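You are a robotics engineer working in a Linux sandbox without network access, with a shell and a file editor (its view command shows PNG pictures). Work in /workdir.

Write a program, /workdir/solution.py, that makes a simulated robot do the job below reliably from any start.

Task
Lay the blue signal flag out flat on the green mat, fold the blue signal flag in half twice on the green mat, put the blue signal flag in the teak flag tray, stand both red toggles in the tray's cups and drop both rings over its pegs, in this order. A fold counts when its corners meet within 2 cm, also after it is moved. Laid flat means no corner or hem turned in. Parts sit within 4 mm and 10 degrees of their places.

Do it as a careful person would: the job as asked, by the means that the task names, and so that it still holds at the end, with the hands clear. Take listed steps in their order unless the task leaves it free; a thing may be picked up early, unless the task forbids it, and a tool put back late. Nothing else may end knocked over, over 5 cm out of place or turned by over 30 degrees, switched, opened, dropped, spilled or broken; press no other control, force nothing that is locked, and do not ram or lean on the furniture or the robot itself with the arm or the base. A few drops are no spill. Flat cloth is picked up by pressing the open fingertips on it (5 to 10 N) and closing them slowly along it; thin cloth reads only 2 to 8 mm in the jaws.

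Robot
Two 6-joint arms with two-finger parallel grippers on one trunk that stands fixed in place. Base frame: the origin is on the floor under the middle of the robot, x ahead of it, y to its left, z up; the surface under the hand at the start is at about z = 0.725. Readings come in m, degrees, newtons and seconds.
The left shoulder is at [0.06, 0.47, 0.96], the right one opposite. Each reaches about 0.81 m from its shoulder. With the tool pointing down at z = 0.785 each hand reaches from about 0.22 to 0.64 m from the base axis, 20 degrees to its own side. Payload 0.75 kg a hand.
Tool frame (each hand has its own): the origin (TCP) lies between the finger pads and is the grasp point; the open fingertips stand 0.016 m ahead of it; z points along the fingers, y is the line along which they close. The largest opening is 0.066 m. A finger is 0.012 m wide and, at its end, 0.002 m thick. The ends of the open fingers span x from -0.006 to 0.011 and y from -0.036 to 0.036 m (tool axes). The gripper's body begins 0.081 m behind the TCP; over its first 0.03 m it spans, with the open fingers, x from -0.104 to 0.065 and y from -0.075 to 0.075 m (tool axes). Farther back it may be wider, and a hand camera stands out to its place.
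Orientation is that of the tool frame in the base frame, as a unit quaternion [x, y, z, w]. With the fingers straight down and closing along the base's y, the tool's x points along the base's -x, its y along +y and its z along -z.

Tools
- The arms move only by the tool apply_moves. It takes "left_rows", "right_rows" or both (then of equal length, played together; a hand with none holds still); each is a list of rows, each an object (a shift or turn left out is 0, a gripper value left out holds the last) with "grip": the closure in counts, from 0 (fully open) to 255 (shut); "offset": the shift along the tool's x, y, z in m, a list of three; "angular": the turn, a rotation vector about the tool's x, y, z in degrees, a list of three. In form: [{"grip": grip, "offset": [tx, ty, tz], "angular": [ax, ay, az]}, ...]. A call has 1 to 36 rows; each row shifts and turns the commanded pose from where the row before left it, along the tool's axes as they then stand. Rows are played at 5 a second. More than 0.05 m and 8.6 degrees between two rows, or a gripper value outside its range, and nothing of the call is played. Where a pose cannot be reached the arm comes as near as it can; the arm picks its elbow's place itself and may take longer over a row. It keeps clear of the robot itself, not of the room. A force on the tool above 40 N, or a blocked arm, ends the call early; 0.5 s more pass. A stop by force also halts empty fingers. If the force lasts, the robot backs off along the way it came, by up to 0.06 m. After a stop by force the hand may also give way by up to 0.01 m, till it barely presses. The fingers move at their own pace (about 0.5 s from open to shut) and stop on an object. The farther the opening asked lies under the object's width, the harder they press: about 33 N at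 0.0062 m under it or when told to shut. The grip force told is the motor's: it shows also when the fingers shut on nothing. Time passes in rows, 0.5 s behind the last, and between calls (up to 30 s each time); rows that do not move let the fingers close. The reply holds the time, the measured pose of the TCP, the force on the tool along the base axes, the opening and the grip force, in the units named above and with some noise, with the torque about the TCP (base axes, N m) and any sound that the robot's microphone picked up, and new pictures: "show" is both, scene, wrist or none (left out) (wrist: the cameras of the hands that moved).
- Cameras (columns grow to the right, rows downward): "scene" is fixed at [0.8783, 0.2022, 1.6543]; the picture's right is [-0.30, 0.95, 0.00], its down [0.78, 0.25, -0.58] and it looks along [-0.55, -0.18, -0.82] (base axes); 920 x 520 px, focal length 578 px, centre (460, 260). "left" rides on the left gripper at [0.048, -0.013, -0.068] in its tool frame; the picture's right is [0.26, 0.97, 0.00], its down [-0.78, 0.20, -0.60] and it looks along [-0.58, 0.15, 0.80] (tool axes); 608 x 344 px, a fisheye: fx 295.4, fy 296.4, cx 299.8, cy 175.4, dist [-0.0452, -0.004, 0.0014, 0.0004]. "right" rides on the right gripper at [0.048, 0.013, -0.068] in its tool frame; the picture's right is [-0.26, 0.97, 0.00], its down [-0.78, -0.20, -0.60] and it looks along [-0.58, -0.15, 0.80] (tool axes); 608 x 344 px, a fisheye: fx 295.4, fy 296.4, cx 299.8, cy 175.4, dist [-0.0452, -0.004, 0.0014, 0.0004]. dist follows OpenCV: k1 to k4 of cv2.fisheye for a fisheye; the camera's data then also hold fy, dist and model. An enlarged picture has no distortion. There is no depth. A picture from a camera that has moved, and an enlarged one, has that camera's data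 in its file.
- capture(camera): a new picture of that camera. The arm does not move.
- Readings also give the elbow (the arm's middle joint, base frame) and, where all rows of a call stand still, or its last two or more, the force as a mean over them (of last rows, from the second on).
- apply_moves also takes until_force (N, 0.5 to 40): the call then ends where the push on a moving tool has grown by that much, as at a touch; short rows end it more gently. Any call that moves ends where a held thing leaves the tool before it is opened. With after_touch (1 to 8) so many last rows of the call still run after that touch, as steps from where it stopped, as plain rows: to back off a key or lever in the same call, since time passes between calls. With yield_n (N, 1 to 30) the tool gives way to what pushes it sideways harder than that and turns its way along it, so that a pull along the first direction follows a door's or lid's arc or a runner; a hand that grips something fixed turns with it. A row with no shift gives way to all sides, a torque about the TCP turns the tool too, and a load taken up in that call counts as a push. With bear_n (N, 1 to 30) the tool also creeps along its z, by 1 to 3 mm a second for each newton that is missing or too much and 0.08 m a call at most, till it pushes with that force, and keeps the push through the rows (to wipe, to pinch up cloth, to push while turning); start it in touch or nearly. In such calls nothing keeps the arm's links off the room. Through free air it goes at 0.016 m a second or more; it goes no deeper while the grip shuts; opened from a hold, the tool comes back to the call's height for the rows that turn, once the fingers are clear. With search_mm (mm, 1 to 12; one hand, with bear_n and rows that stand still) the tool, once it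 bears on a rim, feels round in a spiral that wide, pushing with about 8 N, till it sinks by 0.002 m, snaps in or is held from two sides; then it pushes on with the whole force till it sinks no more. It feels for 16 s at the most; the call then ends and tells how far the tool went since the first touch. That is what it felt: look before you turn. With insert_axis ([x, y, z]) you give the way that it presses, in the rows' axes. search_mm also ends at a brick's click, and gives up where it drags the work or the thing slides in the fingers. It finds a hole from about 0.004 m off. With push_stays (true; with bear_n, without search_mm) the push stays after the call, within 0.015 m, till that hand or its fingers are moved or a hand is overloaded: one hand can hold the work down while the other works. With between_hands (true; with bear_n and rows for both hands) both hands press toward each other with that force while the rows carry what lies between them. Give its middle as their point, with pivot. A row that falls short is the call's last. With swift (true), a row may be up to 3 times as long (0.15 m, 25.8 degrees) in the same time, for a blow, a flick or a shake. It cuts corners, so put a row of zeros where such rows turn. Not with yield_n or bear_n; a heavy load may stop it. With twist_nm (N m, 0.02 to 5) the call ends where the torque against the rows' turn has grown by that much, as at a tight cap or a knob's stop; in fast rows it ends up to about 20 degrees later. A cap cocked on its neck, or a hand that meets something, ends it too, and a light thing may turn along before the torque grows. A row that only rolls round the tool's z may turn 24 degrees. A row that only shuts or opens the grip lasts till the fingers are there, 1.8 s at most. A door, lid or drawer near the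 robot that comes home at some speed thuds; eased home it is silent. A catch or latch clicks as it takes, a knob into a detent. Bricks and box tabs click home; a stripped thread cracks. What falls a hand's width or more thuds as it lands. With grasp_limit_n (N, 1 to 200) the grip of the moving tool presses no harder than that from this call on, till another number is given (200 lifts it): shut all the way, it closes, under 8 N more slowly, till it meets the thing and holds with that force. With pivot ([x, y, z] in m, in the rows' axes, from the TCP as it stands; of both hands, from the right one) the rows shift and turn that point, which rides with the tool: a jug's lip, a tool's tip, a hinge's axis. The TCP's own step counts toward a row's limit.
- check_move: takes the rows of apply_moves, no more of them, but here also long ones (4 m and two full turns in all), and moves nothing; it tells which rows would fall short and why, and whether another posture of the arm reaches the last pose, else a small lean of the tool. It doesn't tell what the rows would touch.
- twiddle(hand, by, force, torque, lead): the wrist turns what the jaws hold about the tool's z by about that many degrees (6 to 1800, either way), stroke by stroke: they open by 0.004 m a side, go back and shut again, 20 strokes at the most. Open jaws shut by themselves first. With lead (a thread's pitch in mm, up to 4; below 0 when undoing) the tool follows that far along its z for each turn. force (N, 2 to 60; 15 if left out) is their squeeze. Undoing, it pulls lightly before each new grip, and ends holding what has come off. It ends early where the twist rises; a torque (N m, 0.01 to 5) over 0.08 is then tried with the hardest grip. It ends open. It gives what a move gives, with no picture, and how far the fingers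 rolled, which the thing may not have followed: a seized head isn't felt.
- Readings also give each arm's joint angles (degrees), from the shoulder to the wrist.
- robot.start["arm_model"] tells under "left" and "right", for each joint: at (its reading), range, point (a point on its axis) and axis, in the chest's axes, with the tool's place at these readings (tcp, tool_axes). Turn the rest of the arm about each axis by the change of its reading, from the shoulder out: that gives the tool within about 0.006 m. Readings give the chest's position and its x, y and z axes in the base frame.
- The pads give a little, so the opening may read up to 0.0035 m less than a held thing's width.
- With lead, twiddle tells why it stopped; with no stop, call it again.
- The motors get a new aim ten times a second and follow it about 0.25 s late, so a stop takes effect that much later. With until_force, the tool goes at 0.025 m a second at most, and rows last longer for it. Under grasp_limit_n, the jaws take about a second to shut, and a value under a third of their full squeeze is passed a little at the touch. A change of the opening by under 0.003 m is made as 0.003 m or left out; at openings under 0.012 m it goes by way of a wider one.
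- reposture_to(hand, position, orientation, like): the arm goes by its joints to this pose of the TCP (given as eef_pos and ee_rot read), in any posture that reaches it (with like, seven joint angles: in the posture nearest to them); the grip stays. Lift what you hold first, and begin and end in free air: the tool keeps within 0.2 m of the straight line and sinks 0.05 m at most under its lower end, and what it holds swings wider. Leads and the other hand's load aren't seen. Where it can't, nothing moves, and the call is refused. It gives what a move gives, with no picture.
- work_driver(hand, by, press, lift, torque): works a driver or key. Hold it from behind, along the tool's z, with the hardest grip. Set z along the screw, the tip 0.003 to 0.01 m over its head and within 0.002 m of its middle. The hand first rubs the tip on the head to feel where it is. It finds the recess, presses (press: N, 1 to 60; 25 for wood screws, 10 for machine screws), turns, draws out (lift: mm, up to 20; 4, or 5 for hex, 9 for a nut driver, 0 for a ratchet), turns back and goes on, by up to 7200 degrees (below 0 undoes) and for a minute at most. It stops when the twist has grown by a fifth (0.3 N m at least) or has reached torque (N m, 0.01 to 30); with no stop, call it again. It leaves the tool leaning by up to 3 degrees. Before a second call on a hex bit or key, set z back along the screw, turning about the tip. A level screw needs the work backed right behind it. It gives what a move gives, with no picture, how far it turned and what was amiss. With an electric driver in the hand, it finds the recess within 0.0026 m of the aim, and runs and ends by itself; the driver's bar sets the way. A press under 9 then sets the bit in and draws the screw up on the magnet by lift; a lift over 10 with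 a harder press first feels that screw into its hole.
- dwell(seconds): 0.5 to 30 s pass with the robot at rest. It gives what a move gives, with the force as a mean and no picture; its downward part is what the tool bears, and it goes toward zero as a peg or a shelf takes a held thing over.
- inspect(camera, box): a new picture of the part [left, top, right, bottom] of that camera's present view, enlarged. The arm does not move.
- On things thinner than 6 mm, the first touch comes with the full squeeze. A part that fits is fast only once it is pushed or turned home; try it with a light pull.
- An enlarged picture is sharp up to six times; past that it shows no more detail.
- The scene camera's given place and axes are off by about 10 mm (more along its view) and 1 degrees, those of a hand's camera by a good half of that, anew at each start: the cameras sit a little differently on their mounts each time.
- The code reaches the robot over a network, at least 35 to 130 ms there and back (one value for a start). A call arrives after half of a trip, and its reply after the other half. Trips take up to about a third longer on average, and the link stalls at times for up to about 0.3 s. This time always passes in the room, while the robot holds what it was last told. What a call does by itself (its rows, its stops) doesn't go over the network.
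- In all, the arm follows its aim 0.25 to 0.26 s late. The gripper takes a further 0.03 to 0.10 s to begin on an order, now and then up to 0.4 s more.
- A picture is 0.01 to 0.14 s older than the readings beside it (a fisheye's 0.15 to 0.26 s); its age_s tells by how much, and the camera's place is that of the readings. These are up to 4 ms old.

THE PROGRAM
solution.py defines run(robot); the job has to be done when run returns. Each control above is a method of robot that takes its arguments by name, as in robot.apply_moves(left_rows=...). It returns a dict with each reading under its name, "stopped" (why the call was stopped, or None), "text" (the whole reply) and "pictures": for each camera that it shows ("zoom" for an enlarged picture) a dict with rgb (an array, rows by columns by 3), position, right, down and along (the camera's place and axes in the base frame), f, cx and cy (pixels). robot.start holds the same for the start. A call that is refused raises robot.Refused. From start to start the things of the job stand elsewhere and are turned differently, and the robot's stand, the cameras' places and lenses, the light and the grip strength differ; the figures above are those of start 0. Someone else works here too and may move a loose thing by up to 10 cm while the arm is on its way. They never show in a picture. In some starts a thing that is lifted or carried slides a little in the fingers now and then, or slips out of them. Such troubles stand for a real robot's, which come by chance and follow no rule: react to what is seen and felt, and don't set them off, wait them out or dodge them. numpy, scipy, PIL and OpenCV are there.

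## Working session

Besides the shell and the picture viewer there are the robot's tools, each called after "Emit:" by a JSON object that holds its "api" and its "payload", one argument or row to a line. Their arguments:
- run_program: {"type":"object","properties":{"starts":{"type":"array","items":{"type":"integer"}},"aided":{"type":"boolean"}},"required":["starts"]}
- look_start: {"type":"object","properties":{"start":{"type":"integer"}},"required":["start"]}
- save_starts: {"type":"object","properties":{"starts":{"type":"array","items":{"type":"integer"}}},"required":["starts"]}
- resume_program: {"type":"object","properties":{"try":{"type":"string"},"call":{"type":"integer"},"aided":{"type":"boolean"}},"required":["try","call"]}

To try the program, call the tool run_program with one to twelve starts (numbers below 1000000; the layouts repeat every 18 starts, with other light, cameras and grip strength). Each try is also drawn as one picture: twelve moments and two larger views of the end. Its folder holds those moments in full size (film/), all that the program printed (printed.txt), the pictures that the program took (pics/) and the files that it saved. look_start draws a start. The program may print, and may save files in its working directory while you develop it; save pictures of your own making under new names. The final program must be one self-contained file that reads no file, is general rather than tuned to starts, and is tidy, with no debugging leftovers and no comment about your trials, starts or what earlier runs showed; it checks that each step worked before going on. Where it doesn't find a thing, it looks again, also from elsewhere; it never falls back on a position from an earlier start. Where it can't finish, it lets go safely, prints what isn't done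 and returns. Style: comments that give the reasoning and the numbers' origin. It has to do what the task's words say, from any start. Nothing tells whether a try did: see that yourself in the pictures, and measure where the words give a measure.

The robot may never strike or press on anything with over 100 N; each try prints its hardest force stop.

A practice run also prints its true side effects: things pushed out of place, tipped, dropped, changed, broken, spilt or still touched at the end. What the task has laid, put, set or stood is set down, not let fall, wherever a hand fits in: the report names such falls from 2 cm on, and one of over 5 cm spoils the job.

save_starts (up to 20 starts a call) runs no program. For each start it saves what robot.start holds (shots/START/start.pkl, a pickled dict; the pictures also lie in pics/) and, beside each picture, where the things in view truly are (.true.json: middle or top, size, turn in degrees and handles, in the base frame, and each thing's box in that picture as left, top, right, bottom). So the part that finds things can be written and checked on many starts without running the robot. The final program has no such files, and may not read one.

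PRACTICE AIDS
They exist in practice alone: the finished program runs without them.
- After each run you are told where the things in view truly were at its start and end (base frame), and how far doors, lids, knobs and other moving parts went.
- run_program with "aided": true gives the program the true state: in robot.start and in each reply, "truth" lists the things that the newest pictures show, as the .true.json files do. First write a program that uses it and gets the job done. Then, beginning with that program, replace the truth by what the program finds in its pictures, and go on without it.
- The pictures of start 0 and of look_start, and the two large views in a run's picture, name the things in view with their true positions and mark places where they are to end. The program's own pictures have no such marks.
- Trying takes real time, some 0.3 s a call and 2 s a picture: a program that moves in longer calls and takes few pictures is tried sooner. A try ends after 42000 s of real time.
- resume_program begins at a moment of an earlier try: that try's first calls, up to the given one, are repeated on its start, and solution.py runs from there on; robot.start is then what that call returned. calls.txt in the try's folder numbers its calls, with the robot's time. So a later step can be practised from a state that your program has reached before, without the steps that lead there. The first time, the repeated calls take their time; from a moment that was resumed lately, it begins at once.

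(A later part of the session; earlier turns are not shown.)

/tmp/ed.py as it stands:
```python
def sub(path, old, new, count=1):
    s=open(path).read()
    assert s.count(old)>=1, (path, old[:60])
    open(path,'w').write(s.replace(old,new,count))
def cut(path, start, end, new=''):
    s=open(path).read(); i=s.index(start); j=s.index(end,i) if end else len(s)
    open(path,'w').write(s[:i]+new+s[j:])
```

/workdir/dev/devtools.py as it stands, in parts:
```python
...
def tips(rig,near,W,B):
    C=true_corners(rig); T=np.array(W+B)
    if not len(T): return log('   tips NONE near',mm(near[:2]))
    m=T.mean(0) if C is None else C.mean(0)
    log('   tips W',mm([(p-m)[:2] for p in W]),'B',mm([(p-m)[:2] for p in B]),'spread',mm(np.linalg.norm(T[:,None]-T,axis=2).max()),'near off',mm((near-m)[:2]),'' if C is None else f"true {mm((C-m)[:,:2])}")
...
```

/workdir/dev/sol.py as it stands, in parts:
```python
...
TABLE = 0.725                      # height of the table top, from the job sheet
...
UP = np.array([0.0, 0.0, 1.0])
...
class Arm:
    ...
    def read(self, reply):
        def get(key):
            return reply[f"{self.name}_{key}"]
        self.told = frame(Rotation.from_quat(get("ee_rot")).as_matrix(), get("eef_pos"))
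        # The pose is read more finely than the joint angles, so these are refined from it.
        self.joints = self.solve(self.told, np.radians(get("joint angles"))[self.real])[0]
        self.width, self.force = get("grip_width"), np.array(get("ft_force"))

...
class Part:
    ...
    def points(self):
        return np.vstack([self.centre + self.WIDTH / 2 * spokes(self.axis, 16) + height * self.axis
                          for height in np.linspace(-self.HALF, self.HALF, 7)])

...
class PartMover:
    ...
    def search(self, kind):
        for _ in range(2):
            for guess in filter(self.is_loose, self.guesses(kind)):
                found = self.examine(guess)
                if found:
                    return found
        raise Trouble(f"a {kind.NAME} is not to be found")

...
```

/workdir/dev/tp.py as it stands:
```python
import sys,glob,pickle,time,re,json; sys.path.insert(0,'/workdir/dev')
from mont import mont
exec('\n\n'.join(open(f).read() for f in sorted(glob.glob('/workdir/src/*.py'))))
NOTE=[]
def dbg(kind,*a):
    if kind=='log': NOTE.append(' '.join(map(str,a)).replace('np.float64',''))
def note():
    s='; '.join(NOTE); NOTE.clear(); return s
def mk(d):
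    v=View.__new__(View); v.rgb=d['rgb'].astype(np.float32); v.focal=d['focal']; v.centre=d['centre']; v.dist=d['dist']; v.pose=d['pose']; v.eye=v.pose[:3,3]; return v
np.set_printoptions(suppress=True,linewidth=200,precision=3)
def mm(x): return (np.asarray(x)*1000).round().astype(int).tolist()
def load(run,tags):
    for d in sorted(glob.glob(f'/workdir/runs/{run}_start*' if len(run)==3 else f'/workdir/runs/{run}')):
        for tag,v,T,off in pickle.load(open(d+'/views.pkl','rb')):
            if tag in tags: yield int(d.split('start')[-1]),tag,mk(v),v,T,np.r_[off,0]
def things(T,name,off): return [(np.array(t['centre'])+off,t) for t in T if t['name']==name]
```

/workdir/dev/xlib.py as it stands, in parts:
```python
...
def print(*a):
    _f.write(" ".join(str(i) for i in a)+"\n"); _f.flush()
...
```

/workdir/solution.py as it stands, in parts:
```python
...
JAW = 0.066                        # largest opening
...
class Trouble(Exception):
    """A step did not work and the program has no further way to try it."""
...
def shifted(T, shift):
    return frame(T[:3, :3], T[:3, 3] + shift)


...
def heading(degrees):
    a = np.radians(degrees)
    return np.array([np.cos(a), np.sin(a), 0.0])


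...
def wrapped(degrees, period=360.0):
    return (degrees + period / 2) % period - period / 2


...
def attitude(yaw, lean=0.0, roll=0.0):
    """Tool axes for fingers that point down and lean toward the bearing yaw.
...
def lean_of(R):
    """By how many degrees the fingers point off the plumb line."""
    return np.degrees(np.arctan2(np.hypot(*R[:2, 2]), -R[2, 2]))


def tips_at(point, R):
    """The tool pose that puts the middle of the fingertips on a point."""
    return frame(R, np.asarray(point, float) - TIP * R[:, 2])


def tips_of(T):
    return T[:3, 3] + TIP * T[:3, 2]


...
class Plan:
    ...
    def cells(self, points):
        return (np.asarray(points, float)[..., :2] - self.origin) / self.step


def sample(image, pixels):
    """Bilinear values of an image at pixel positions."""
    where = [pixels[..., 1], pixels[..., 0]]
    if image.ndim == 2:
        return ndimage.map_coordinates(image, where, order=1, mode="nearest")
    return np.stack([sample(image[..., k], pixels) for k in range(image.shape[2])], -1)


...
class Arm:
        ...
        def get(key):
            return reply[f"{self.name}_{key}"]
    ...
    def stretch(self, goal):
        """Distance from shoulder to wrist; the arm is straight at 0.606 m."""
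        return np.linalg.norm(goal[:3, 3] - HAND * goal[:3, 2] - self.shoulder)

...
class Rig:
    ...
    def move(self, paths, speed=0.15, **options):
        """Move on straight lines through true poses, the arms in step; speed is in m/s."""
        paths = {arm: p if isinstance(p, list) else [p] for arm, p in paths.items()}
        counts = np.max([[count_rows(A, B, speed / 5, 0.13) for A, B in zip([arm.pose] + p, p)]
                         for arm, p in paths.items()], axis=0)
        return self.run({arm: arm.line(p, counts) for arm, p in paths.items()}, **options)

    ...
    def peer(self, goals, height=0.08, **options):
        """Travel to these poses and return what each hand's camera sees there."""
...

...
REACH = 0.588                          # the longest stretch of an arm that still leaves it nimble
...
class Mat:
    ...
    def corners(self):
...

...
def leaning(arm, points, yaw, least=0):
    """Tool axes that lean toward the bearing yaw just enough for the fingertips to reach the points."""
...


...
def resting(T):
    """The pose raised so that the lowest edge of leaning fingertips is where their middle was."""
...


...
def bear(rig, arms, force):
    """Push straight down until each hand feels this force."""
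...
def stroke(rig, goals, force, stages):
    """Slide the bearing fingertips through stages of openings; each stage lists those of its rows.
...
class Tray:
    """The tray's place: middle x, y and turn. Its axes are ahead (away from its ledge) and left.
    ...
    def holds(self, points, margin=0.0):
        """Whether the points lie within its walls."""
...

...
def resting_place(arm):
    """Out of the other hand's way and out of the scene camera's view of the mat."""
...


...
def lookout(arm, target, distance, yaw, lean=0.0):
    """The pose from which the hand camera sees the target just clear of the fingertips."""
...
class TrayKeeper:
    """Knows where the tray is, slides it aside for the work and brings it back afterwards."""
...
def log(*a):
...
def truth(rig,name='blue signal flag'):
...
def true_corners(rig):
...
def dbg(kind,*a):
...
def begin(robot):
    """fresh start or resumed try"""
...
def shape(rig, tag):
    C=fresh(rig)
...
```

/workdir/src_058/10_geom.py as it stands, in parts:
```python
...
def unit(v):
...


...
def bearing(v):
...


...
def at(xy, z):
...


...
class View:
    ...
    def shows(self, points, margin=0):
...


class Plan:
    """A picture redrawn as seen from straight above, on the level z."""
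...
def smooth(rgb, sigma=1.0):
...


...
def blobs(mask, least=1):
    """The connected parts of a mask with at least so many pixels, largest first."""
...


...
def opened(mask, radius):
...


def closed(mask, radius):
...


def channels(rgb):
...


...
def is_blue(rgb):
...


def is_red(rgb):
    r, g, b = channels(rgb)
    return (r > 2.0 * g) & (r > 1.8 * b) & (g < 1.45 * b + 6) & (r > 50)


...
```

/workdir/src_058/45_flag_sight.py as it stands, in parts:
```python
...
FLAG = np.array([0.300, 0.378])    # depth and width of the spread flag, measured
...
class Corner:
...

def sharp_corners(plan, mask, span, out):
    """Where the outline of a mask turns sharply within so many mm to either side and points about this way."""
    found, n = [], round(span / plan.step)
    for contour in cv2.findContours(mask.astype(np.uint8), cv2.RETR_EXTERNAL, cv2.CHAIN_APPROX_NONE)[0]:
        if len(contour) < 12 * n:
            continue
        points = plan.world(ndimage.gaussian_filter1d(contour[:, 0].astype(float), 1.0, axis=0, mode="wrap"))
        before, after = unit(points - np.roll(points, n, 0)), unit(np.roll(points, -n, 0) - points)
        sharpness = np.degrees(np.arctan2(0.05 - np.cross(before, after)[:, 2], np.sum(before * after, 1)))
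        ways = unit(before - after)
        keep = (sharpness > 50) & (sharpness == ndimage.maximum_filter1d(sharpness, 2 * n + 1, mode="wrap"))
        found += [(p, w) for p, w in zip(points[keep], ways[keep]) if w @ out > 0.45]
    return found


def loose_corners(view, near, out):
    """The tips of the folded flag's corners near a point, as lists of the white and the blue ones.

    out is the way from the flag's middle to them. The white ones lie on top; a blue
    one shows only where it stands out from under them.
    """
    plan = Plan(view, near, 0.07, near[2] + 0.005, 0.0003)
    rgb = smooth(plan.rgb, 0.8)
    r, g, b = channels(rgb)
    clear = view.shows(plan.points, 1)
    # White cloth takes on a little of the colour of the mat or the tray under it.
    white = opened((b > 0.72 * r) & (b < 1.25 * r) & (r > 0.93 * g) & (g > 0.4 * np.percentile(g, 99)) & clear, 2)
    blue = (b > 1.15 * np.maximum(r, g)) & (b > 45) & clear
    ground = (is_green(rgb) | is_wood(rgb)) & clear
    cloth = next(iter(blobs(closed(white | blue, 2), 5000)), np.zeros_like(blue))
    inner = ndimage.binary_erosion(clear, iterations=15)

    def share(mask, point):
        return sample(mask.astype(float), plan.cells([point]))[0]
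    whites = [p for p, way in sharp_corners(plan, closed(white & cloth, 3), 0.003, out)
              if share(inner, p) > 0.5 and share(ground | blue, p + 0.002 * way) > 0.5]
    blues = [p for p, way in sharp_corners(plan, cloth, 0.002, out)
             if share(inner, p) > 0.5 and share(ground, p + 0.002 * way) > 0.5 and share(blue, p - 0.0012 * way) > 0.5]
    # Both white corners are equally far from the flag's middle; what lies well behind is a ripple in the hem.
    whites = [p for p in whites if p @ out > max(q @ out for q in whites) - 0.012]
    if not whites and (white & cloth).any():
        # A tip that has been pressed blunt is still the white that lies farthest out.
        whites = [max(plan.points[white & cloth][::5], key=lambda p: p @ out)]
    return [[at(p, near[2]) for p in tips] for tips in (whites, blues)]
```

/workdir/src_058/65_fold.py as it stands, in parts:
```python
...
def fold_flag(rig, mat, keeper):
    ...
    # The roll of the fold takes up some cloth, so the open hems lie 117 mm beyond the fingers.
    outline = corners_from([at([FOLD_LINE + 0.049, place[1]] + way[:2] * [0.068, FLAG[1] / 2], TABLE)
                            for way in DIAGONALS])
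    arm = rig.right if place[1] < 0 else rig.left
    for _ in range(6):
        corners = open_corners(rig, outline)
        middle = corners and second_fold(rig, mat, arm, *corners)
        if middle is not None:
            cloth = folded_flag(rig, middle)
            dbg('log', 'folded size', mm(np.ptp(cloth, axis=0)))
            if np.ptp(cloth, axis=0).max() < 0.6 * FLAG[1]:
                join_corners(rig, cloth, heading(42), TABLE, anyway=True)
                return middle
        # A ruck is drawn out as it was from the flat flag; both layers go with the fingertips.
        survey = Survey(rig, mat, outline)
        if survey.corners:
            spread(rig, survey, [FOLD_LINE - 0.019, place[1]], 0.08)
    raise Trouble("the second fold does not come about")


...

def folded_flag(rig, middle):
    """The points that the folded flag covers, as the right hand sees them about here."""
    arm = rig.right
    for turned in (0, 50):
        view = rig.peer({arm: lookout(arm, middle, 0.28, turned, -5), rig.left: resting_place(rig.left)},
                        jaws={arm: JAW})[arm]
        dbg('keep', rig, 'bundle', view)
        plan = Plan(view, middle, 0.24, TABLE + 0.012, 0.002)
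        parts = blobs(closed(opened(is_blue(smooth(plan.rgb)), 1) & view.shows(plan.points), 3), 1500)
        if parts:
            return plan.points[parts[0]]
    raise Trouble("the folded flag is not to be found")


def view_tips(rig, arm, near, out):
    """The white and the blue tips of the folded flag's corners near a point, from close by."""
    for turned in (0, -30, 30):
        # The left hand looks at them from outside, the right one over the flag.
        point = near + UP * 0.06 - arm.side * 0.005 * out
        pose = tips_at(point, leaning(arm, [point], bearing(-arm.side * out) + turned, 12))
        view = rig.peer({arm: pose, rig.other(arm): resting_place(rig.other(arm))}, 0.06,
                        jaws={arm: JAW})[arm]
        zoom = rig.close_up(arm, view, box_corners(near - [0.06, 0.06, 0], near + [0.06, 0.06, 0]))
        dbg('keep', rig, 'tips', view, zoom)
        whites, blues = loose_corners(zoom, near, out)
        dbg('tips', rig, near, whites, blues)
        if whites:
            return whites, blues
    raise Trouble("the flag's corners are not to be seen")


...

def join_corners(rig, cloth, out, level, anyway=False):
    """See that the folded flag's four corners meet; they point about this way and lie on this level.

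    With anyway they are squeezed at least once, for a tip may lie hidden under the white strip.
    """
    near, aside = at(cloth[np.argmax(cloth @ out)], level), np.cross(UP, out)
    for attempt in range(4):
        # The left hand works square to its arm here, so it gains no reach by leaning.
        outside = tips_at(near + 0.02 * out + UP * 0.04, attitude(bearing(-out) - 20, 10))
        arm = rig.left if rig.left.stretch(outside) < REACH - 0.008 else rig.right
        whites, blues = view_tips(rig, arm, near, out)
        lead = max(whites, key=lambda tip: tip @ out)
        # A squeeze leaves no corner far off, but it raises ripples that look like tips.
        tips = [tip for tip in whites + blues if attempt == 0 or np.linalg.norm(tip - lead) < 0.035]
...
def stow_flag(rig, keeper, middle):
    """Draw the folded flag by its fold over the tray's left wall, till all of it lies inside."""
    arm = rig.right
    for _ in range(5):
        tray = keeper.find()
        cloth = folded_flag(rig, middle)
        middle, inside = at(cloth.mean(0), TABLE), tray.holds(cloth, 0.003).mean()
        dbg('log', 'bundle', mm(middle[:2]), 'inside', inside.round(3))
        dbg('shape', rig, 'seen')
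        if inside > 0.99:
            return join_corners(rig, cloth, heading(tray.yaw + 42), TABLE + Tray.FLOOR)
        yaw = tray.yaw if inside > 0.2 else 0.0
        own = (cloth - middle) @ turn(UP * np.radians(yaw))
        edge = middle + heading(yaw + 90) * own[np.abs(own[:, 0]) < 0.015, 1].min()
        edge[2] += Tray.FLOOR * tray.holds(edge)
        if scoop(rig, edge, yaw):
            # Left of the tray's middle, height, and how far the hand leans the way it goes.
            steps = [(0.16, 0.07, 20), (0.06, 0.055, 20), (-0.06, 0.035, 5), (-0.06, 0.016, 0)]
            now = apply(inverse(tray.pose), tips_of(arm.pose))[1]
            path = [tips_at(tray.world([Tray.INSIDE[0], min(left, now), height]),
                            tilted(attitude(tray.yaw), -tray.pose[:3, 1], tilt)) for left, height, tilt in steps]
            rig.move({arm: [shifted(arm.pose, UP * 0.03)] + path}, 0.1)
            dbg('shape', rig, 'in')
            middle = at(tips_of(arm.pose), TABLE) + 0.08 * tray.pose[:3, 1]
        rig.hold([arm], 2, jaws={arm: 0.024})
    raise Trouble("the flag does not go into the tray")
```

View /workdir/dev/m.png

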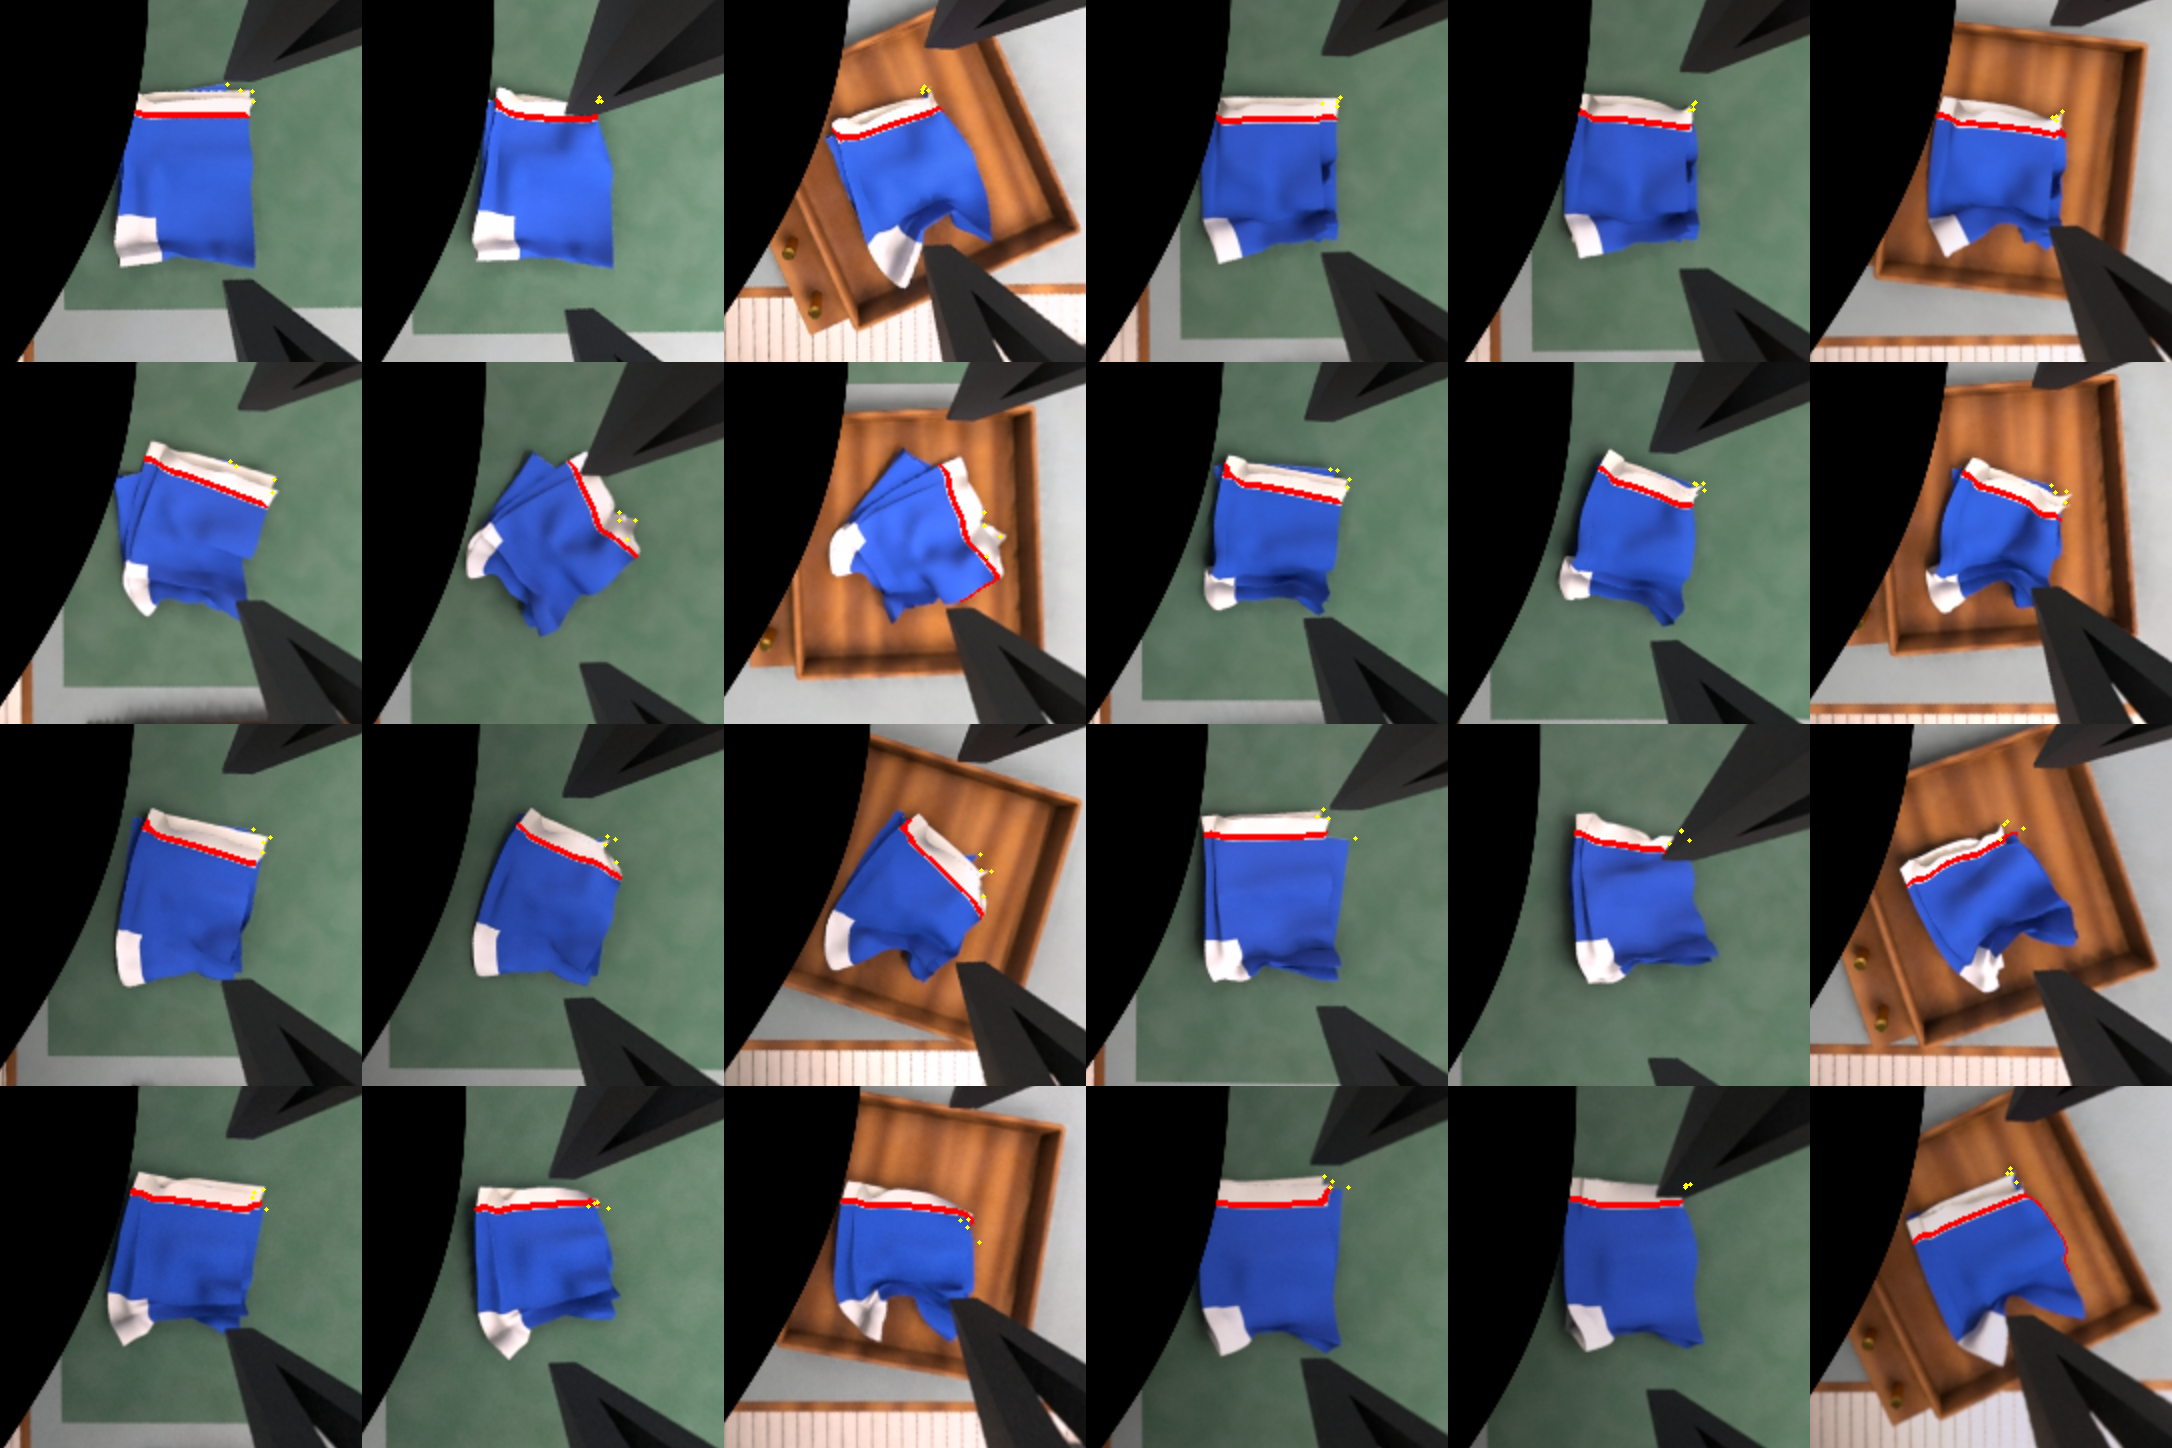

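```bash
cd /workdir; cat > /tmp/e1.py <<'E'
exec(open('/tmp/ed.py').read())
sub('src/10_geom.py','''def is_red(rgb):''','''def is_white(rgb):
    """White cloth takes on a little of the colour of the mat or the tray under it."""
    r, g, b = channels(rgb)
    return (b > 0.72 * r) & (b < 1.25 * r) & (r > 0.93 * g) & (g > 0.4 * np.percentile(g, 99))


def is_red(rgb):''')
sub('src/45_flag_sight.py','''    # White cloth takes on a little of the colour of the mat or the tray under it.
    white = opened((b > 0.72 * r) & (b < 1.25 * r) & (r > 0.93 * g) & (g > 0.4 * np.percentile(g, 99)) & clear, 2)
''','''    white = opened(is_white(rgb) & clear, 2)
''')
cut('src/45_flag_sight.py','''    whites = [p for p, way in sharp_corners(plan, closed(white''','''    # Both white corners are''','''    def tips(mask, span):
        return [(p, way) for p, way in sharp_corners(plan, mask, span, out)
                if share(inner, p) > 0.5 and np.linalg.norm(p - near) < 0.055]
    whites = [p for p, way in tips(closed(white & cloth, 3), 0.003) if share(ground | blue, p + 0.002 * way) > 0.5]
    blues = [p for p, way in tips(cloth, 0.002)
             if share(ground, p + 0.002 * way) > 0.5 and share(blue, p - 0.0012 * way) > 0.5]
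''')
sub('src/45_flag_sight.py','''    if not whites and (white & cloth).any():
        # A tip that has been pressed blunt is still the white that lies farthest out.
        whites = [max(plan.points[white & cloth][::5], key=lambda p: p @ out)]
''','''    blunt = white & cloth & (np.linalg.norm(plan.points - near, axis=-1) < 0.04)
    if not whites and blunt.any():
        # A tip that has been pressed blunt is still the white that lies farthest out.
        whites = [max(plan.points[blunt][::5], key=lambda p: p @ out)]
''')
sub('src/45_flag_sight.py','''def sharp_corners(plan''','''class Bundle:
    """The twice folded flag in a picture, about here.

    It has the points that its blue covers (none if it is not seen), the place of
    its open corners, and the way out from its middle to them.
    """

    def __init__(self, view, middle):
        plan = Plan(view, middle, 0.24, TABLE + 0.012, 0.002)
        rgb = smooth(plan.rgb)
        blue = blobs(closed(opened(is_blue(rgb), 1) & view.shows(plan.points), 3), 1500)
        self.points, self.corner = plan.points[blue[0]] if blue else [], None
        if not blue:
            return
        self.middle = at(self.points.mean(0), TABLE)
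        seams = blobs(closed(ndimage.binary_dilation(blue[0], iterations=5) & opened(is_white(rgb), 2), 2), 60)
        if seams:
            # The corners are at the far end of the strip, which lies left of the flag's white patch.
            seam = max((plan.points[part] for part in seams), key=lambda points: points[:, 1].mean())
            along = np.linalg.svd(seam - seam.mean(0), full_matrices=False)[2][0]
            along *= np.sign(along[0])
            self.corner = at(seam[np.argmax(seam @ along)] + 0.016 * np.cross(UP, along), TABLE)
            self.out = unit(self.corner - self.middle)


def sharp_corners(plan''')
E
python3 /tmp/e1.py; cat /tmp/ed.py; sed -n '/^def loose_corners/,$p' src/45_flag_sight.py
cat > /tmp/strip.py <<'E'
import sys
exec(open('/workdir/dev/tp.py').read())
for run in sys.argv[1].split(','):
  for st,tag,v,d,T,off in load(run,['bundle']):
    f=[t for t in T if t['name']=='blue signal flag'][0]; C=np.array(f['own_corners'])+off; m=C.mean(0); c=np.array(f['centre'])+off
    b=Bundle(v,c)
    if b.corner is None: print(run,st,'NONE'); continue
    print(run,st,'out',round(bearing(b.out)),'true',round(bearing(m-c)),'near err',mm((b.corner-m)[:2]),'H',mm(np.linalg.norm((C[:,None]-C)[...,:2],axis=2).max()),end=' | ')
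E
python3 /tmp/strip.py 058,054
```

```text
def sub(path, old, new, count=1):
    s=open(path).read()
    assert s.count(old)>=1, (path, old[:60])
    open(path,'w').write(s.replace(old,new,count))
def cut(path, start, end, new=''):
    s=open(path).read(); i=s.index(start); j=s.index(end,i) if end else len(s)
    open(path,'w').write(s[:i]+new+s[j:])
def loose_corners(view, near, out):
    """The tips of the folded flag's corners near a point, as lists of the white and the blue ones.

    out is the way from the flag's middle to them. The white ones lie on top; a blue
    one shows only where it stands out from under them.
    """
    plan = Plan(view, near, 0.07, near[2] + 0.005, 0.0003)
    rgb = smooth(plan.rgb, 0.8)
    r, g, b = channels(rgb)
    clear = view.shows(plan.points, 1)
    white = opened(is_white(rgb) & clear, 2)
    blue = (b > 1.15 * np.maximum(r, g)) & (b > 45) & clear
    ground = (is_green(rgb) | is_wood(rgb)) & clear
    cloth = next(iter(blobs(closed(white | blue, 2), 5000)), np.zeros_like(blue))
    inner = ndimage.binary_erosion(clear, iterations=15)

    def share(mask, point):
        return sample(mask.astype(float), plan.cells([point]))[0]
    def tips(mask, span):
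        return [(p, way) for p, way in sharp_corners(plan, mask, span, out)
                if share(inner, p) > 0.5 and np.linalg.norm(p - near) < 0.055]
    whites = [p for p, way in tips(closed(white & cloth, 3), 0.003) if share(ground | blue, p + 0.002 * way) > 0.5]
    blues = [p for p, way in tips(cloth, 0.002)
             if share(ground, p + 0.002 * way) > 0.5 and share(blue, p - 0.0012 * way) > 0.5]
    # Both white corners are equally far from the flag's middle; what lies well behind is a ripple in the hem.
    whites = [p for p in whites if p @ out > max(q @ out for q in whites) - 0.012]
    blunt = white & cloth & (np.linalg.norm(plan.points - near, axis=-1) < 0.04)
    if not whites and blunt.any():
        # A tip that has been pressed blunt is still the white that lies farthest out.
        whites = [max(plan.points[blunt][::5], key=lambda p: p @ out)]
    return [[at(p, near[2]) for p in tips] for tips in (whites, blues)]
058 252 out 57 true 55 near err [5, -9] H 31 | 058 252 out 74 true 55 near err [-26, -3] H 4 | 058 252 out 78 true 78 near err [8, -1] H 6 | 058 253 out 52 true 49 near err [2, 1] H 19 | 058 253 out 52 true 49 near err [1, 1] H 10 | 058 253 out 45 true 45 near err [5, 2] H 12 | 058 254 out 34 true 36 near err [4, -3] H 18 | 058 254 out 37 true 39 near err [4, -2] H 11 | 058 254 out 21 true 25 near err [7, -2] H 16 | 058 255 out 44 true 45 near err [3, -7] H 32 | 058 255 out 52 true 49 near err [3, -1] H 10 | 058 255 out 41 true 41 near err [4, -2] H 13 | 058 256 out 28 true 44 near err [19, -19] H 52 | 058 256 out -1 true 14 near err [23, -24] H 28 | 058 256 out -16 true 8 near err [24, -37] H 44 | 058 257 out 39 true 42 near err [3, -10] H 25 | 058 257 out 42 true 39 near err [-1, -5] H 12 | 058 257 out 31 true 36 near err [5, -8] H 22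 | 058 258 out 39 true 38 near err [-1, -6] H 25 | 058 258 out 32 true 41 near err [16, -15] H 28 | 058 258 out 5 true 22 near err [8, -25] H 42 | 058 259 out 61 true 53 near err [-5, 7] H 44 | 058 259 out 65 true 53 near err [-11, 3] H 19 | 058 259 out 85 true 76 near err [-11, 8] H 25 | 058 260 out 43 true 42 near err [3, 8] H 21 | 058 260 out 58 true 49 near err [-4, 22] H 19 | 058 260 out 51 true 32 near err [-11, 31] H 29 | 058 261 out 62 true 52 near err [-5, 13] H 26 | 058 261 out 60 true 55 near err [-6, -3] H 6 | 058 261 out 77 true 77 near err [6, -3] H 15 | 058 262 out 50 true 43 near err [4, 13] H 41 | 058 262 out 53 true 42 near err [-2, 17] H 39 | 058 262 out 52 true 41 near err [-1, 20] H 43 | 058 263 out 54 true 46 near err [-6, 9] H 22 | 058 263 out 73 true 47 near err [-39, 1] H 4 | 058 263 out 64 true 58 near err [-7, 12] H 10 | 054 235 out 53 true 45 near err [-6, 8] H 37 | 054 235 out 63 true 43 near err [-21, 15] H 14 | 054 235 out 57 true 38 near err [-15, 19] H 16 | 054 236 out 42 true 42 near err [0, 1] H 22 | 054 236 out 43 true 42 near err [0, -1] H 22 | 054 236 out 18 true 19 near err [9, 1] H 26 | 054 237 out 40 true 39 near err [1, -6] H 21 | 054 237 out 47 true 44 near err [-2, -5] H 10 | 054 237 out 30 true 34 near err [2, -10] H 17 | 054 239 out 57 true 46 near err [-7, 19] H 18 | 054 239 out 54 true 45 near err [-10, 9] H 8 | 054 239 out 48 true 44 near err [-6, 0] H 11 | 054 241 out 45 true 44 near err [3, 1] H 24 | 054 241 out 54 true 48 near err [-7, 4] H 13 | 054 241 out 75 true 68 near err [-10, 9] H 17 | 054 243 out 29 true 32 near err [1, -9] H 31 | 054 243 out -153 true 58 near err [-66, -96] H 28 | 054 243 out 74 true 77 near err [14, 1] H 18 | 054 244 out 44 true 34 near err [-8, 14] H 32 | 054 244 out 39 true 37 near err [-7,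 -2] H 15 | 054 244 out 39 true 41 near err [0, -4] H 17 | 054 245 out 18 true 31 near err [13, -24] H 51 | 054 246 out 27 true 33 near err [13, -10] H 32 | 054 246 out 27 true 33 near err [11, -10] H 32 | 054 246 out 14 true 22 near err [23, -10] H 34 | 054 248 out 44 true 41 near err [-1, 3] H 25 | 054 248 out 43 true 42 near err [3, -3] H 24 | 054 248 out 60 true 62 near err [10, -2] H 28 | 054 251 out 30 true 40 near err [11, -7] H 63 | 054 251 out 45 true 39 near err [3, 8] H 21 | 054 251 out 14 true 21 near err [-4, -9] H 33 | 
```

```bash
cd /workdir; cat > /tmp/e2.py <<'E'
exec(open('/tmp/ed.py').read())
F='src/65_fold.py'
sub('src/45_flag_sight.py','''        return sample(mask.astype(float), plan.cells([point]))[0]
    def tips''','''        return sample(mask.astype(float), plan.cells([point]))[0]

    def tips''')
cut(F,'def folded_flag','def view_tips','''def folded_flag(rig, middle):
    """The folded flag as the right hand sees it about here."""
    arm, found = rig.right, None
    for turned in (0, 50):
        # Open fingers would hide its corners.
        view = rig.peer({arm: lookout(arm, middle, 0.29, turned, -5), rig.left: resting_place(rig.left)},
                        jaws={arm: 0.012})[arm]
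        dbg('keep', rig, 'bundle', view)
        bundle = Bundle(view, middle)
        if bundle.corner is not None:
            return bundle
        if len(bundle.points):
            found, middle = bundle, bundle.middle
    if found is None:
        raise Trouble("the folded flag is not to be found")
    return found


''')
sub(F,'''            cloth = folded_flag(rig, middle)
            dbg('log', 'folded size', mm(np.ptp(cloth, axis=0)))
            if np.ptp(cloth, axis=0).max() < 0.6 * FLAG[1]:
                join_corners(rig, cloth, heading(42), TABLE, anyway=True)
                return middle''','''            bundle = folded_flag(rig, middle)
            dbg('log', 'folded size', mm(np.ptp(bundle.points, axis=0)))
            if np.ptp(bundle.points, axis=0).max() < 0.6 * FLAG[1]:
                join_corners(rig, bundle, TABLE, anyway=True)
                return bundle.middle''')
sub(F,'''        cloth = folded_flag(rig, middle)
        middle, inside = at(cloth.mean(0), TABLE), tray.holds(cloth, 0.003).mean()''','''        bundle = folded_flag(rig, middle)
        middle, inside = bundle.middle, tray.holds(bundle.points, 0.003).mean()''')
sub(F,"join_corners(rig, cloth, heading(tray.yaw + 42), TABLE + Tray.FLOOR)","join_corners(rig, bundle, TABLE + Tray.FLOOR)")
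sub(F,"own = (cloth - middle) @","own = (bundle.points - middle) @")
sub(F,"def join_corners(rig, cloth, out, level, anyway=False):","def join_corners(rig, bundle, level, anyway=False):")
sub(F,"near, aside = at(cloth[np.argmax(cloth @ out)], level), np.cross(UP, out)","near, out, aside = at(bundle.corner, level), bundle.out, np.cross(UP, bundle.out)")
E
python3 /tmp/e2.py
cat > dev/e_sq.py <<'E'
def popq():
    q=open('/workdir/dev/queue.txt').read().strip().split('\n'); open('/workdir/dev/queue.txt','w').write('\n'.join(q[1:])+'\n'); return q[0]
V=dict(wmin=0.042,extra=0.012,depth=0.012,pull=0.4,shut=0.003,force=9.0,amin=0,amax=25,lift=0,drag=0,stow=0,n=1,hid=0.008,back=1.0,turn=0)
def squeeze2(rig, arm, tips, lead, out):
    aside=np.cross(UP,out)
    tips=tips+[lead+V['hid']*aside-0.003*out,lead-V['hid']*aside-0.003*out]
    first,second=max(tips,key=lambda p:p@aside),min(tips,key=lambda p:p@aside)
    ang=np.clip(wrapped(bearing(first-second)-90-bearing(out)),V['amin'],V['amax'])
    sq=heading(bearing(out)+ang); across=np.cross(UP,sq)
    force=V['force']; opening=np.clip((first-second)@across+V['extra'],V['wmin'],JAW)
    spot,pull=(first+second)/2-V['depth']*out,V['pull']*opening*heading(bearing(out)+V['turn'])
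    R = leaning(arm, [spot + pull + (V['drag'])*out+ UP * 0.03], bearing(-arm.side * sq), 10)
    goal = tips_at(at(spot - 0.0085 * R[:, 0], spot[2]), R)
    C=true_corners(rig)
    log('   squeeze', mm(opening), 'out', round(bearing(out)), 'yaw', round(bearing(-R[:, 0])), 'lean', round(lean_of(R)),'corners (r,t) from spot',mm(np.c_[(C-spot)@sq,(C-spot)@across]))
    for height, back, speed in ((0.04, 0.014, 0.15), (0.02, 0.014, 0.07), (0.009, 0.007, 0.04), (0.0005, 0, 0.03)):
        rig.move({arm: shifted(resting(goal), UP * height - out * back*V['back'])}, speed, free=back > 0, jaws={arm: opening})
    bear(rig, [arm], force)
    stroke(rig, {arm: goal}, force, {arm: [[opening]]})
    dbg('aim', rig, {arm: goal})
    dbg('shape', rig, 'down')
    start = tips_of(arm.pose)
    for share in np.linspace(0, 1, 4)[1:]:
        width = opening + share * (V['shut'] - opening)
        if rig.move({arm: tips_at(at(start + share * pull, tips_of(arm.pose)[2]), R)}, 0.03,
                    push={arm: force * (0.4 * out - UP)}, jaws={arm: width})["stopped"]:
            arm.push = np.zeros(3)
            bear(rig, [arm], force)
        stroke(rig, {arm: goal}, force, {arm: [[width]]})
    dbg('shape', rig, 'shut')
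    if V['drag'] or V['lift']:
        rig.run({arm: [arm.joints] * 2}, push={arm: -UP}, jaws={arm: 0})
        P=arm.pose
        rig.move({arm:[shifted(P,UP*V['lift']+0.3*V['drag']*out),shifted(P,UP*0.003+V['drag']*out)]},0.08)
        dbg('shape', rig, 'dragged')
    rig.run({arm: [arm.joints] * 2}, push={arm: -UP}, jaws={arm: max(0.012,V['shut'])})
    rig.move({arm: [shifted(arm.pose, UP * h) for h in (0.004, 0.008, 0.035)]}, 0.1)
    dbg('shape', rig, 'SQ')
    return (first + second) / 2 + pull+V['drag']*out
def join_corners(rig, bundle, level, anyway=False):
    near, out = at(bundle.corner, level), bundle.out
    for attempt in range(V['n']+1):
        outside = tips_at(near + 0.02 * out + UP * 0.04, attitude(bearing(-out) - 20, 10))
        arm = rig.left if rig.left.stretch(outside) < REACH - 0.008 and not V.get('right') else rig.right
        whites, blues = view_tips(rig, arm, near, out)
        lead = max(whites, key=lambda tip: tip @ out)
        tips = [tip for tip in whites + blues if attempt == 0 or np.linalg.norm(tip - lead) < 0.035]
        if attempt==V['n']: break
        near=squeeze2(rig,arm,tips,lead,out)
@guarded
def run(robot):
    line=popq(); V.update(eval('dict('+line+')')); log('VAR',line)
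    rig,mat=begin(robot); keeper=TrayKeeper(rig)
    shape(rig,'FOLD2'); f=truth(rig)[0]
    b=folded_flag(rig,np.array(f['centre']))
    if V['stow']<2: join_corners(rig,b,TABLE)
    if V['stow']:
        stow_flag(rig,keeper,b.middle); shape(rig,'STOWED')
    print(line); print(*[l[:75] for l in open('log.txt') if l[0]=='Q' and l[2:6] not in('seen',) or 'squeeze' in l],sep='\n')
E
python3 dev/build.py dev/e_sq.py && python3 dev/lint.py solution.py; printf 'stow=0\nstow=0\nstow=0\nstow=0\nstow=0\n' > dev/queue.txt; ls -d runs/058_start256
```

```text
runs/058_start256
```

Emit:
{"api": "resume_program", "payload": {
  "try": "058_start258",
  "call": 87,
  "aided": true
}}

```text
start 258: the program ran to its end; ended at 150 s after 20 calls; force stops 0; side effects: none; picture: runs/059_start258/film.png
truly, at the start (base frame, m): blue signal flag middle [0.416, -0.03, 0.732], its own corners [[0.277, 0.091, 0.725], [0.268, -0.163, 0.736], [0.568, -0.155, 0.725], [0.572, 0.04, 0.727]], 63% lying open; green mat top [0.415, -0.045, 0.725], turned -90.0 degrees; teak flag tray inside top [0.438, -0.355, 0.731], turned -107.0 degrees; teak flag tray middle [0.414, -0.348, 0.741], turned -107.0 degrees; flag toggle middle [0.255, 0.336, 0.734], turned 96.0 degrees; halyard ring middle [0.384, 0.367, 0.728], turned 154.0 degrees; flag toggle middle [0.446, 0.286, 0.734], turned 96.0 degrees; halyard ring middle [0.39, 0.223, 0.737], turned 133.0 degrees; toggle board middle [0.35, 0.285, 0.733], turned -90.0 degrees
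truly, at the end (base frame, m): blue signal flag middle [0.386, -0.101, 0.732], its own corners [[0.461, -0.035, 0.734], [0.447, -0.042, 0.728], [0.453, -0.037, 0.726], [0.447, -0.045, 0.736]], 17% lying open; green mat top [0.415, -0.045, 0.725], turned -90.0 degrees; teak flag tray inside top [0.44, -0.473, 0.731], turned -107.0 degrees; teak flag tray middle [0.416, -0.466, 0.741], turned -107.0 degrees; flag toggle middle [0.255, 0.336, 0.734], turned 96.0 degrees; halyard ring middle [0.384, 0.367, 0.728], turned 154.0 degrees; flag toggle middle [0.446, 0.286, 0.734], turned 96.0 degrees; halyard ring middle [0.39, 0.223, 0.737], turned 133.0 degrees; toggle board middle [0.35, 0.285, 0.733], turned -90.0 degrees
stow=0
Q FOLD2   t127 MAX 28 H 25 at [446,-49] [[8,3,7],[1,-2,3],[-9,11,4],[0,-12,
   squeeze 42 out 45 yaw 45 lean 10 corners (r,t) from spot [[21, -4], [12,
Q down    t138 MAX 20 H 18 at [446,-47] [[8,2,1],[1,-3,1],[-9,9,0],[0,-7,9]
Q shut    t146 MAX 17 H 17 at [453,-39] [[7,7,11],[-4,-4,4],[3,3,0],[-5,-5,
Q SQ      t148 MAX 17 H 17 at [453,-41] [[9,5,9],[-5,-2,3],[1,3,1],[-5,-5,1
```

```bash
cd /workdir; ls -dt runs/* | head -2; cat $(ls -dt runs/* | head -1)/log.txt | grep -v stroke
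```

```text
runs/059_start258
runs/058_start257
VAR stow=0
Q FOLD2   t127 MAX 28 H 25 at [446,-49] [[8,3,7],[1,-2,3],[-9,11,4],[0,-12,18]] top 0.761 w66.0 w25.2 
   tips W [[9, 3], [7, -11]] B [[-9, 10]] spread 26 near off [-17, -6] true [[8, 3], [1, -2], [-9, 11], [0, -12]]
   squeeze 42 out 45 yaw 45 lean 10 corners (r,t) from spot [[21, -4], [12, -2], [14, 14], [5, -9]]
   aim r[-3.1 -2.8  1.6]
Q down    t138 MAX 20 H 18 at [446,-47] [[8,2,1],[1,-3,1],[-9,9,0],[0,-7,9]] top 0.76 w66.0 w42.0 
Q shut    t146 MAX 17 H 17 at [453,-39] [[7,7,11],[-4,-4,4],[3,3,0],[-5,-5,13]] top 0.76 w66.0 w1.7 
Q SQ      t148 MAX 17 H 17 at [453,-41] [[9,5,9],[-5,-2,3],[1,3,1],[-5,-5,11]] top 0.761 w66.0 w12.5 
   tips W [[9, 3]] B [] spread 0 near off [4, 3] true [[9, 5], [-5, -2], [1, 3], [-5, -5]]
```

```bash
cd /workdir; cat > /tmp/kw.py <<'E'
import glob,re,sys,json,numpy as np
rows=[]
for f in sorted(sum((glob.glob(f'runs/{r}_start*/log.txt') for r in sys.argv[1:]),[])):
    t=open(f).read()
    m=re.search(r'P FOLD1.*L short/in/z \[(-?\d+), (-?\d+)\].*R \[(-?\d+), (-?\d+)\].* at (\[.*?\]) (\[.*?\])',t)
    k=re.search(r'K (\w) t\d+ w (\S+) off (\S+) zero \S+ at (\[.*?\]) true (\S+) C (\[\[.*\]\])',t)
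    if not(m and k): continue
    c0,c1,p=(np.array(json.loads(x)) for x in (m[5],m[6],k[4])); C=np.array(json.loads(k[6]))
    F=[int(x) for x in re.findall(r' F(-?\d+) w',t[m.end():k.start()])[-6:]]
    sl=[float(x) for x in re.findall(r'stroke \w (\S+)',t[m.end():k.start()])[-6:]]
    dl=(c0[0]+c1[0])/2-p[0]; du=dl-(int(m[1])+int(m[3]))/2
    rows.append((float(k[2]),f[5:17],k[1],dl,du,'dy lo',(c0[1]+c1[1])/2-p[1],'in',int(m[2]),int(m[4]),'F',round(np.mean(F),1),'slope',round(np.mean(sl),2),'gath lo/up',c0[1]-c1[1]-(C[0,1]-C[1,1]),c0[1]-c1[1]-int(m[2])-int(m[4])-(C[3,1]-C[2,1]),'dx',C[:2,0].mean()-dl))
for r in sorted(rows): print(*r)
E
python3 /tmp/kw.py 057 058
```

```text
1.6 057_start248 r 61.0 54.5 dy lo 7.0 in 9 -3 F 10.0 slope -0.1 gath lo/up 61 62 dx -3.5
1.8 057_start246 l 54.0 57.5 dy lo 1.5 in 5 1 F 15.5 slope 0.19 gath lo/up 63 62 dx 3.0
1.8 057_start249 r 53.0 57.5 dy lo 1.5 in 9 -2 F 16.5 slope -0.09 gath lo/up 78 78 dx 6.5
1.8 058_start253 r 63.0 49.0 dy lo 4.0 in 9 -1 F 15.0 slope -0.19 gath lo/up 66 66 dx 0.0
1.8 058_start256 r 55.0 53.0 dy lo 6.5 in 15 -6 F 16.8 slope -0.13 gath lo/up 71 72 dx 0.5
1.9 057_start239 r 60.0 59.5 dy lo 8.0 in 11 -6 F 16.2 slope -0.04 gath lo/up 69 67 dx -0.5
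1.9 058_start254 l 63.0 61.0 dy lo -1.5 in 8 -1 F 17.3 slope 0.12 gath lo/up 92 94 dx 16.5
1.9 058_start257 r 61.5 60.5 dy lo 5.0 in 11 -4 F 16.5 slope -0.11 gath lo/up 67 67 dx -10.0
1.9 058_start258 r 64.0 58.5 dy lo 5.5 in 9 -2 F 14.3 slope -0.08 gath lo/up 90 90 dx 14.5
1.9 058_start260 r 59.5 53.0 dy lo -0.5 in 6 -3 F 16.7 slope -0.26 gath lo/up 84 86 dx 11.5
2.0 057_start235 r 60.0 58.0 dy lo 5.5 in 7 1 F 18.5 slope 0.04 gath lo/up 79 78 dx 3.0
2.0 057_start251 r 55.0 63.5 dy lo 13.0 in 10 -18 F 18.8 slope -0.05 gath lo/up 88 84 dx 10.5
2.0 058_start262 r 53.5 51.5 dy lo 18.0 in 14 -19 F 13.2 slope -0.09 gath lo/up 85 77 dx 0.0
2.1 057_start236 l 60.0 59.5 dy lo -5.5 in 7 0 F 19.5 slope -0.12 gath lo/up 72 70 dx 1.0
2.1 058_start252 r 58.5 59.0 dy lo 1.5 in 9 -3 F 14.8 slope -0.05 gath lo/up 66 63 dx -4.5
2.1 058_start255 r 55.5 60.5 dy lo -0.5 in 11 -1 F 15.0 slope -0.15 gath lo/up 79 82 dx 3.0
2.1 058_start263 l 55.5 58.0 dy lo 0.5 in 6 1 F 18.0 slope 0.05 gath lo/up 65 65 dx 8.0
2.2 057_start241 l 56.0 61.0 dy lo 2.0 in 13 -3 F 17.7 slope 0.2 gath lo/up 79 78 dx 8.0
2.2 057_start243 l 58.0 50.5 dy lo 4.5 in 13 -3 F 19.5 slope -0.09 gath lo/up 99 92 dx 22.0
2.2 057_start244 r 59.0 60.5 dy lo -1.5 in 4 1 F 13.2 slope 0.03 gath lo/up 86 94 dx 12.0
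2.2 057_start245 l 56.0 55.5 dy lo 0.5 in 4 4 F 16.5 slope 0.03 gath lo/up 76 75 dx 8.5
2.2 058_start259 l 58.0 60.5 dy lo 1.0 in 8 -3 F 16.5 slope 0.08 gath lo/up 77 80 dx 4.5
2.4 058_start261 l 58.0 62.0 dy lo 7.5 in 12 -6 F 12.8 slope -0.01 gath lo/up 76 78 dx -5.0
2.5 057_start237 r 61.5 59.5 dy lo -0.5 in 5 1 F 17.8 slope 0.06 gath lo/up 81 86 dx 7.5
```

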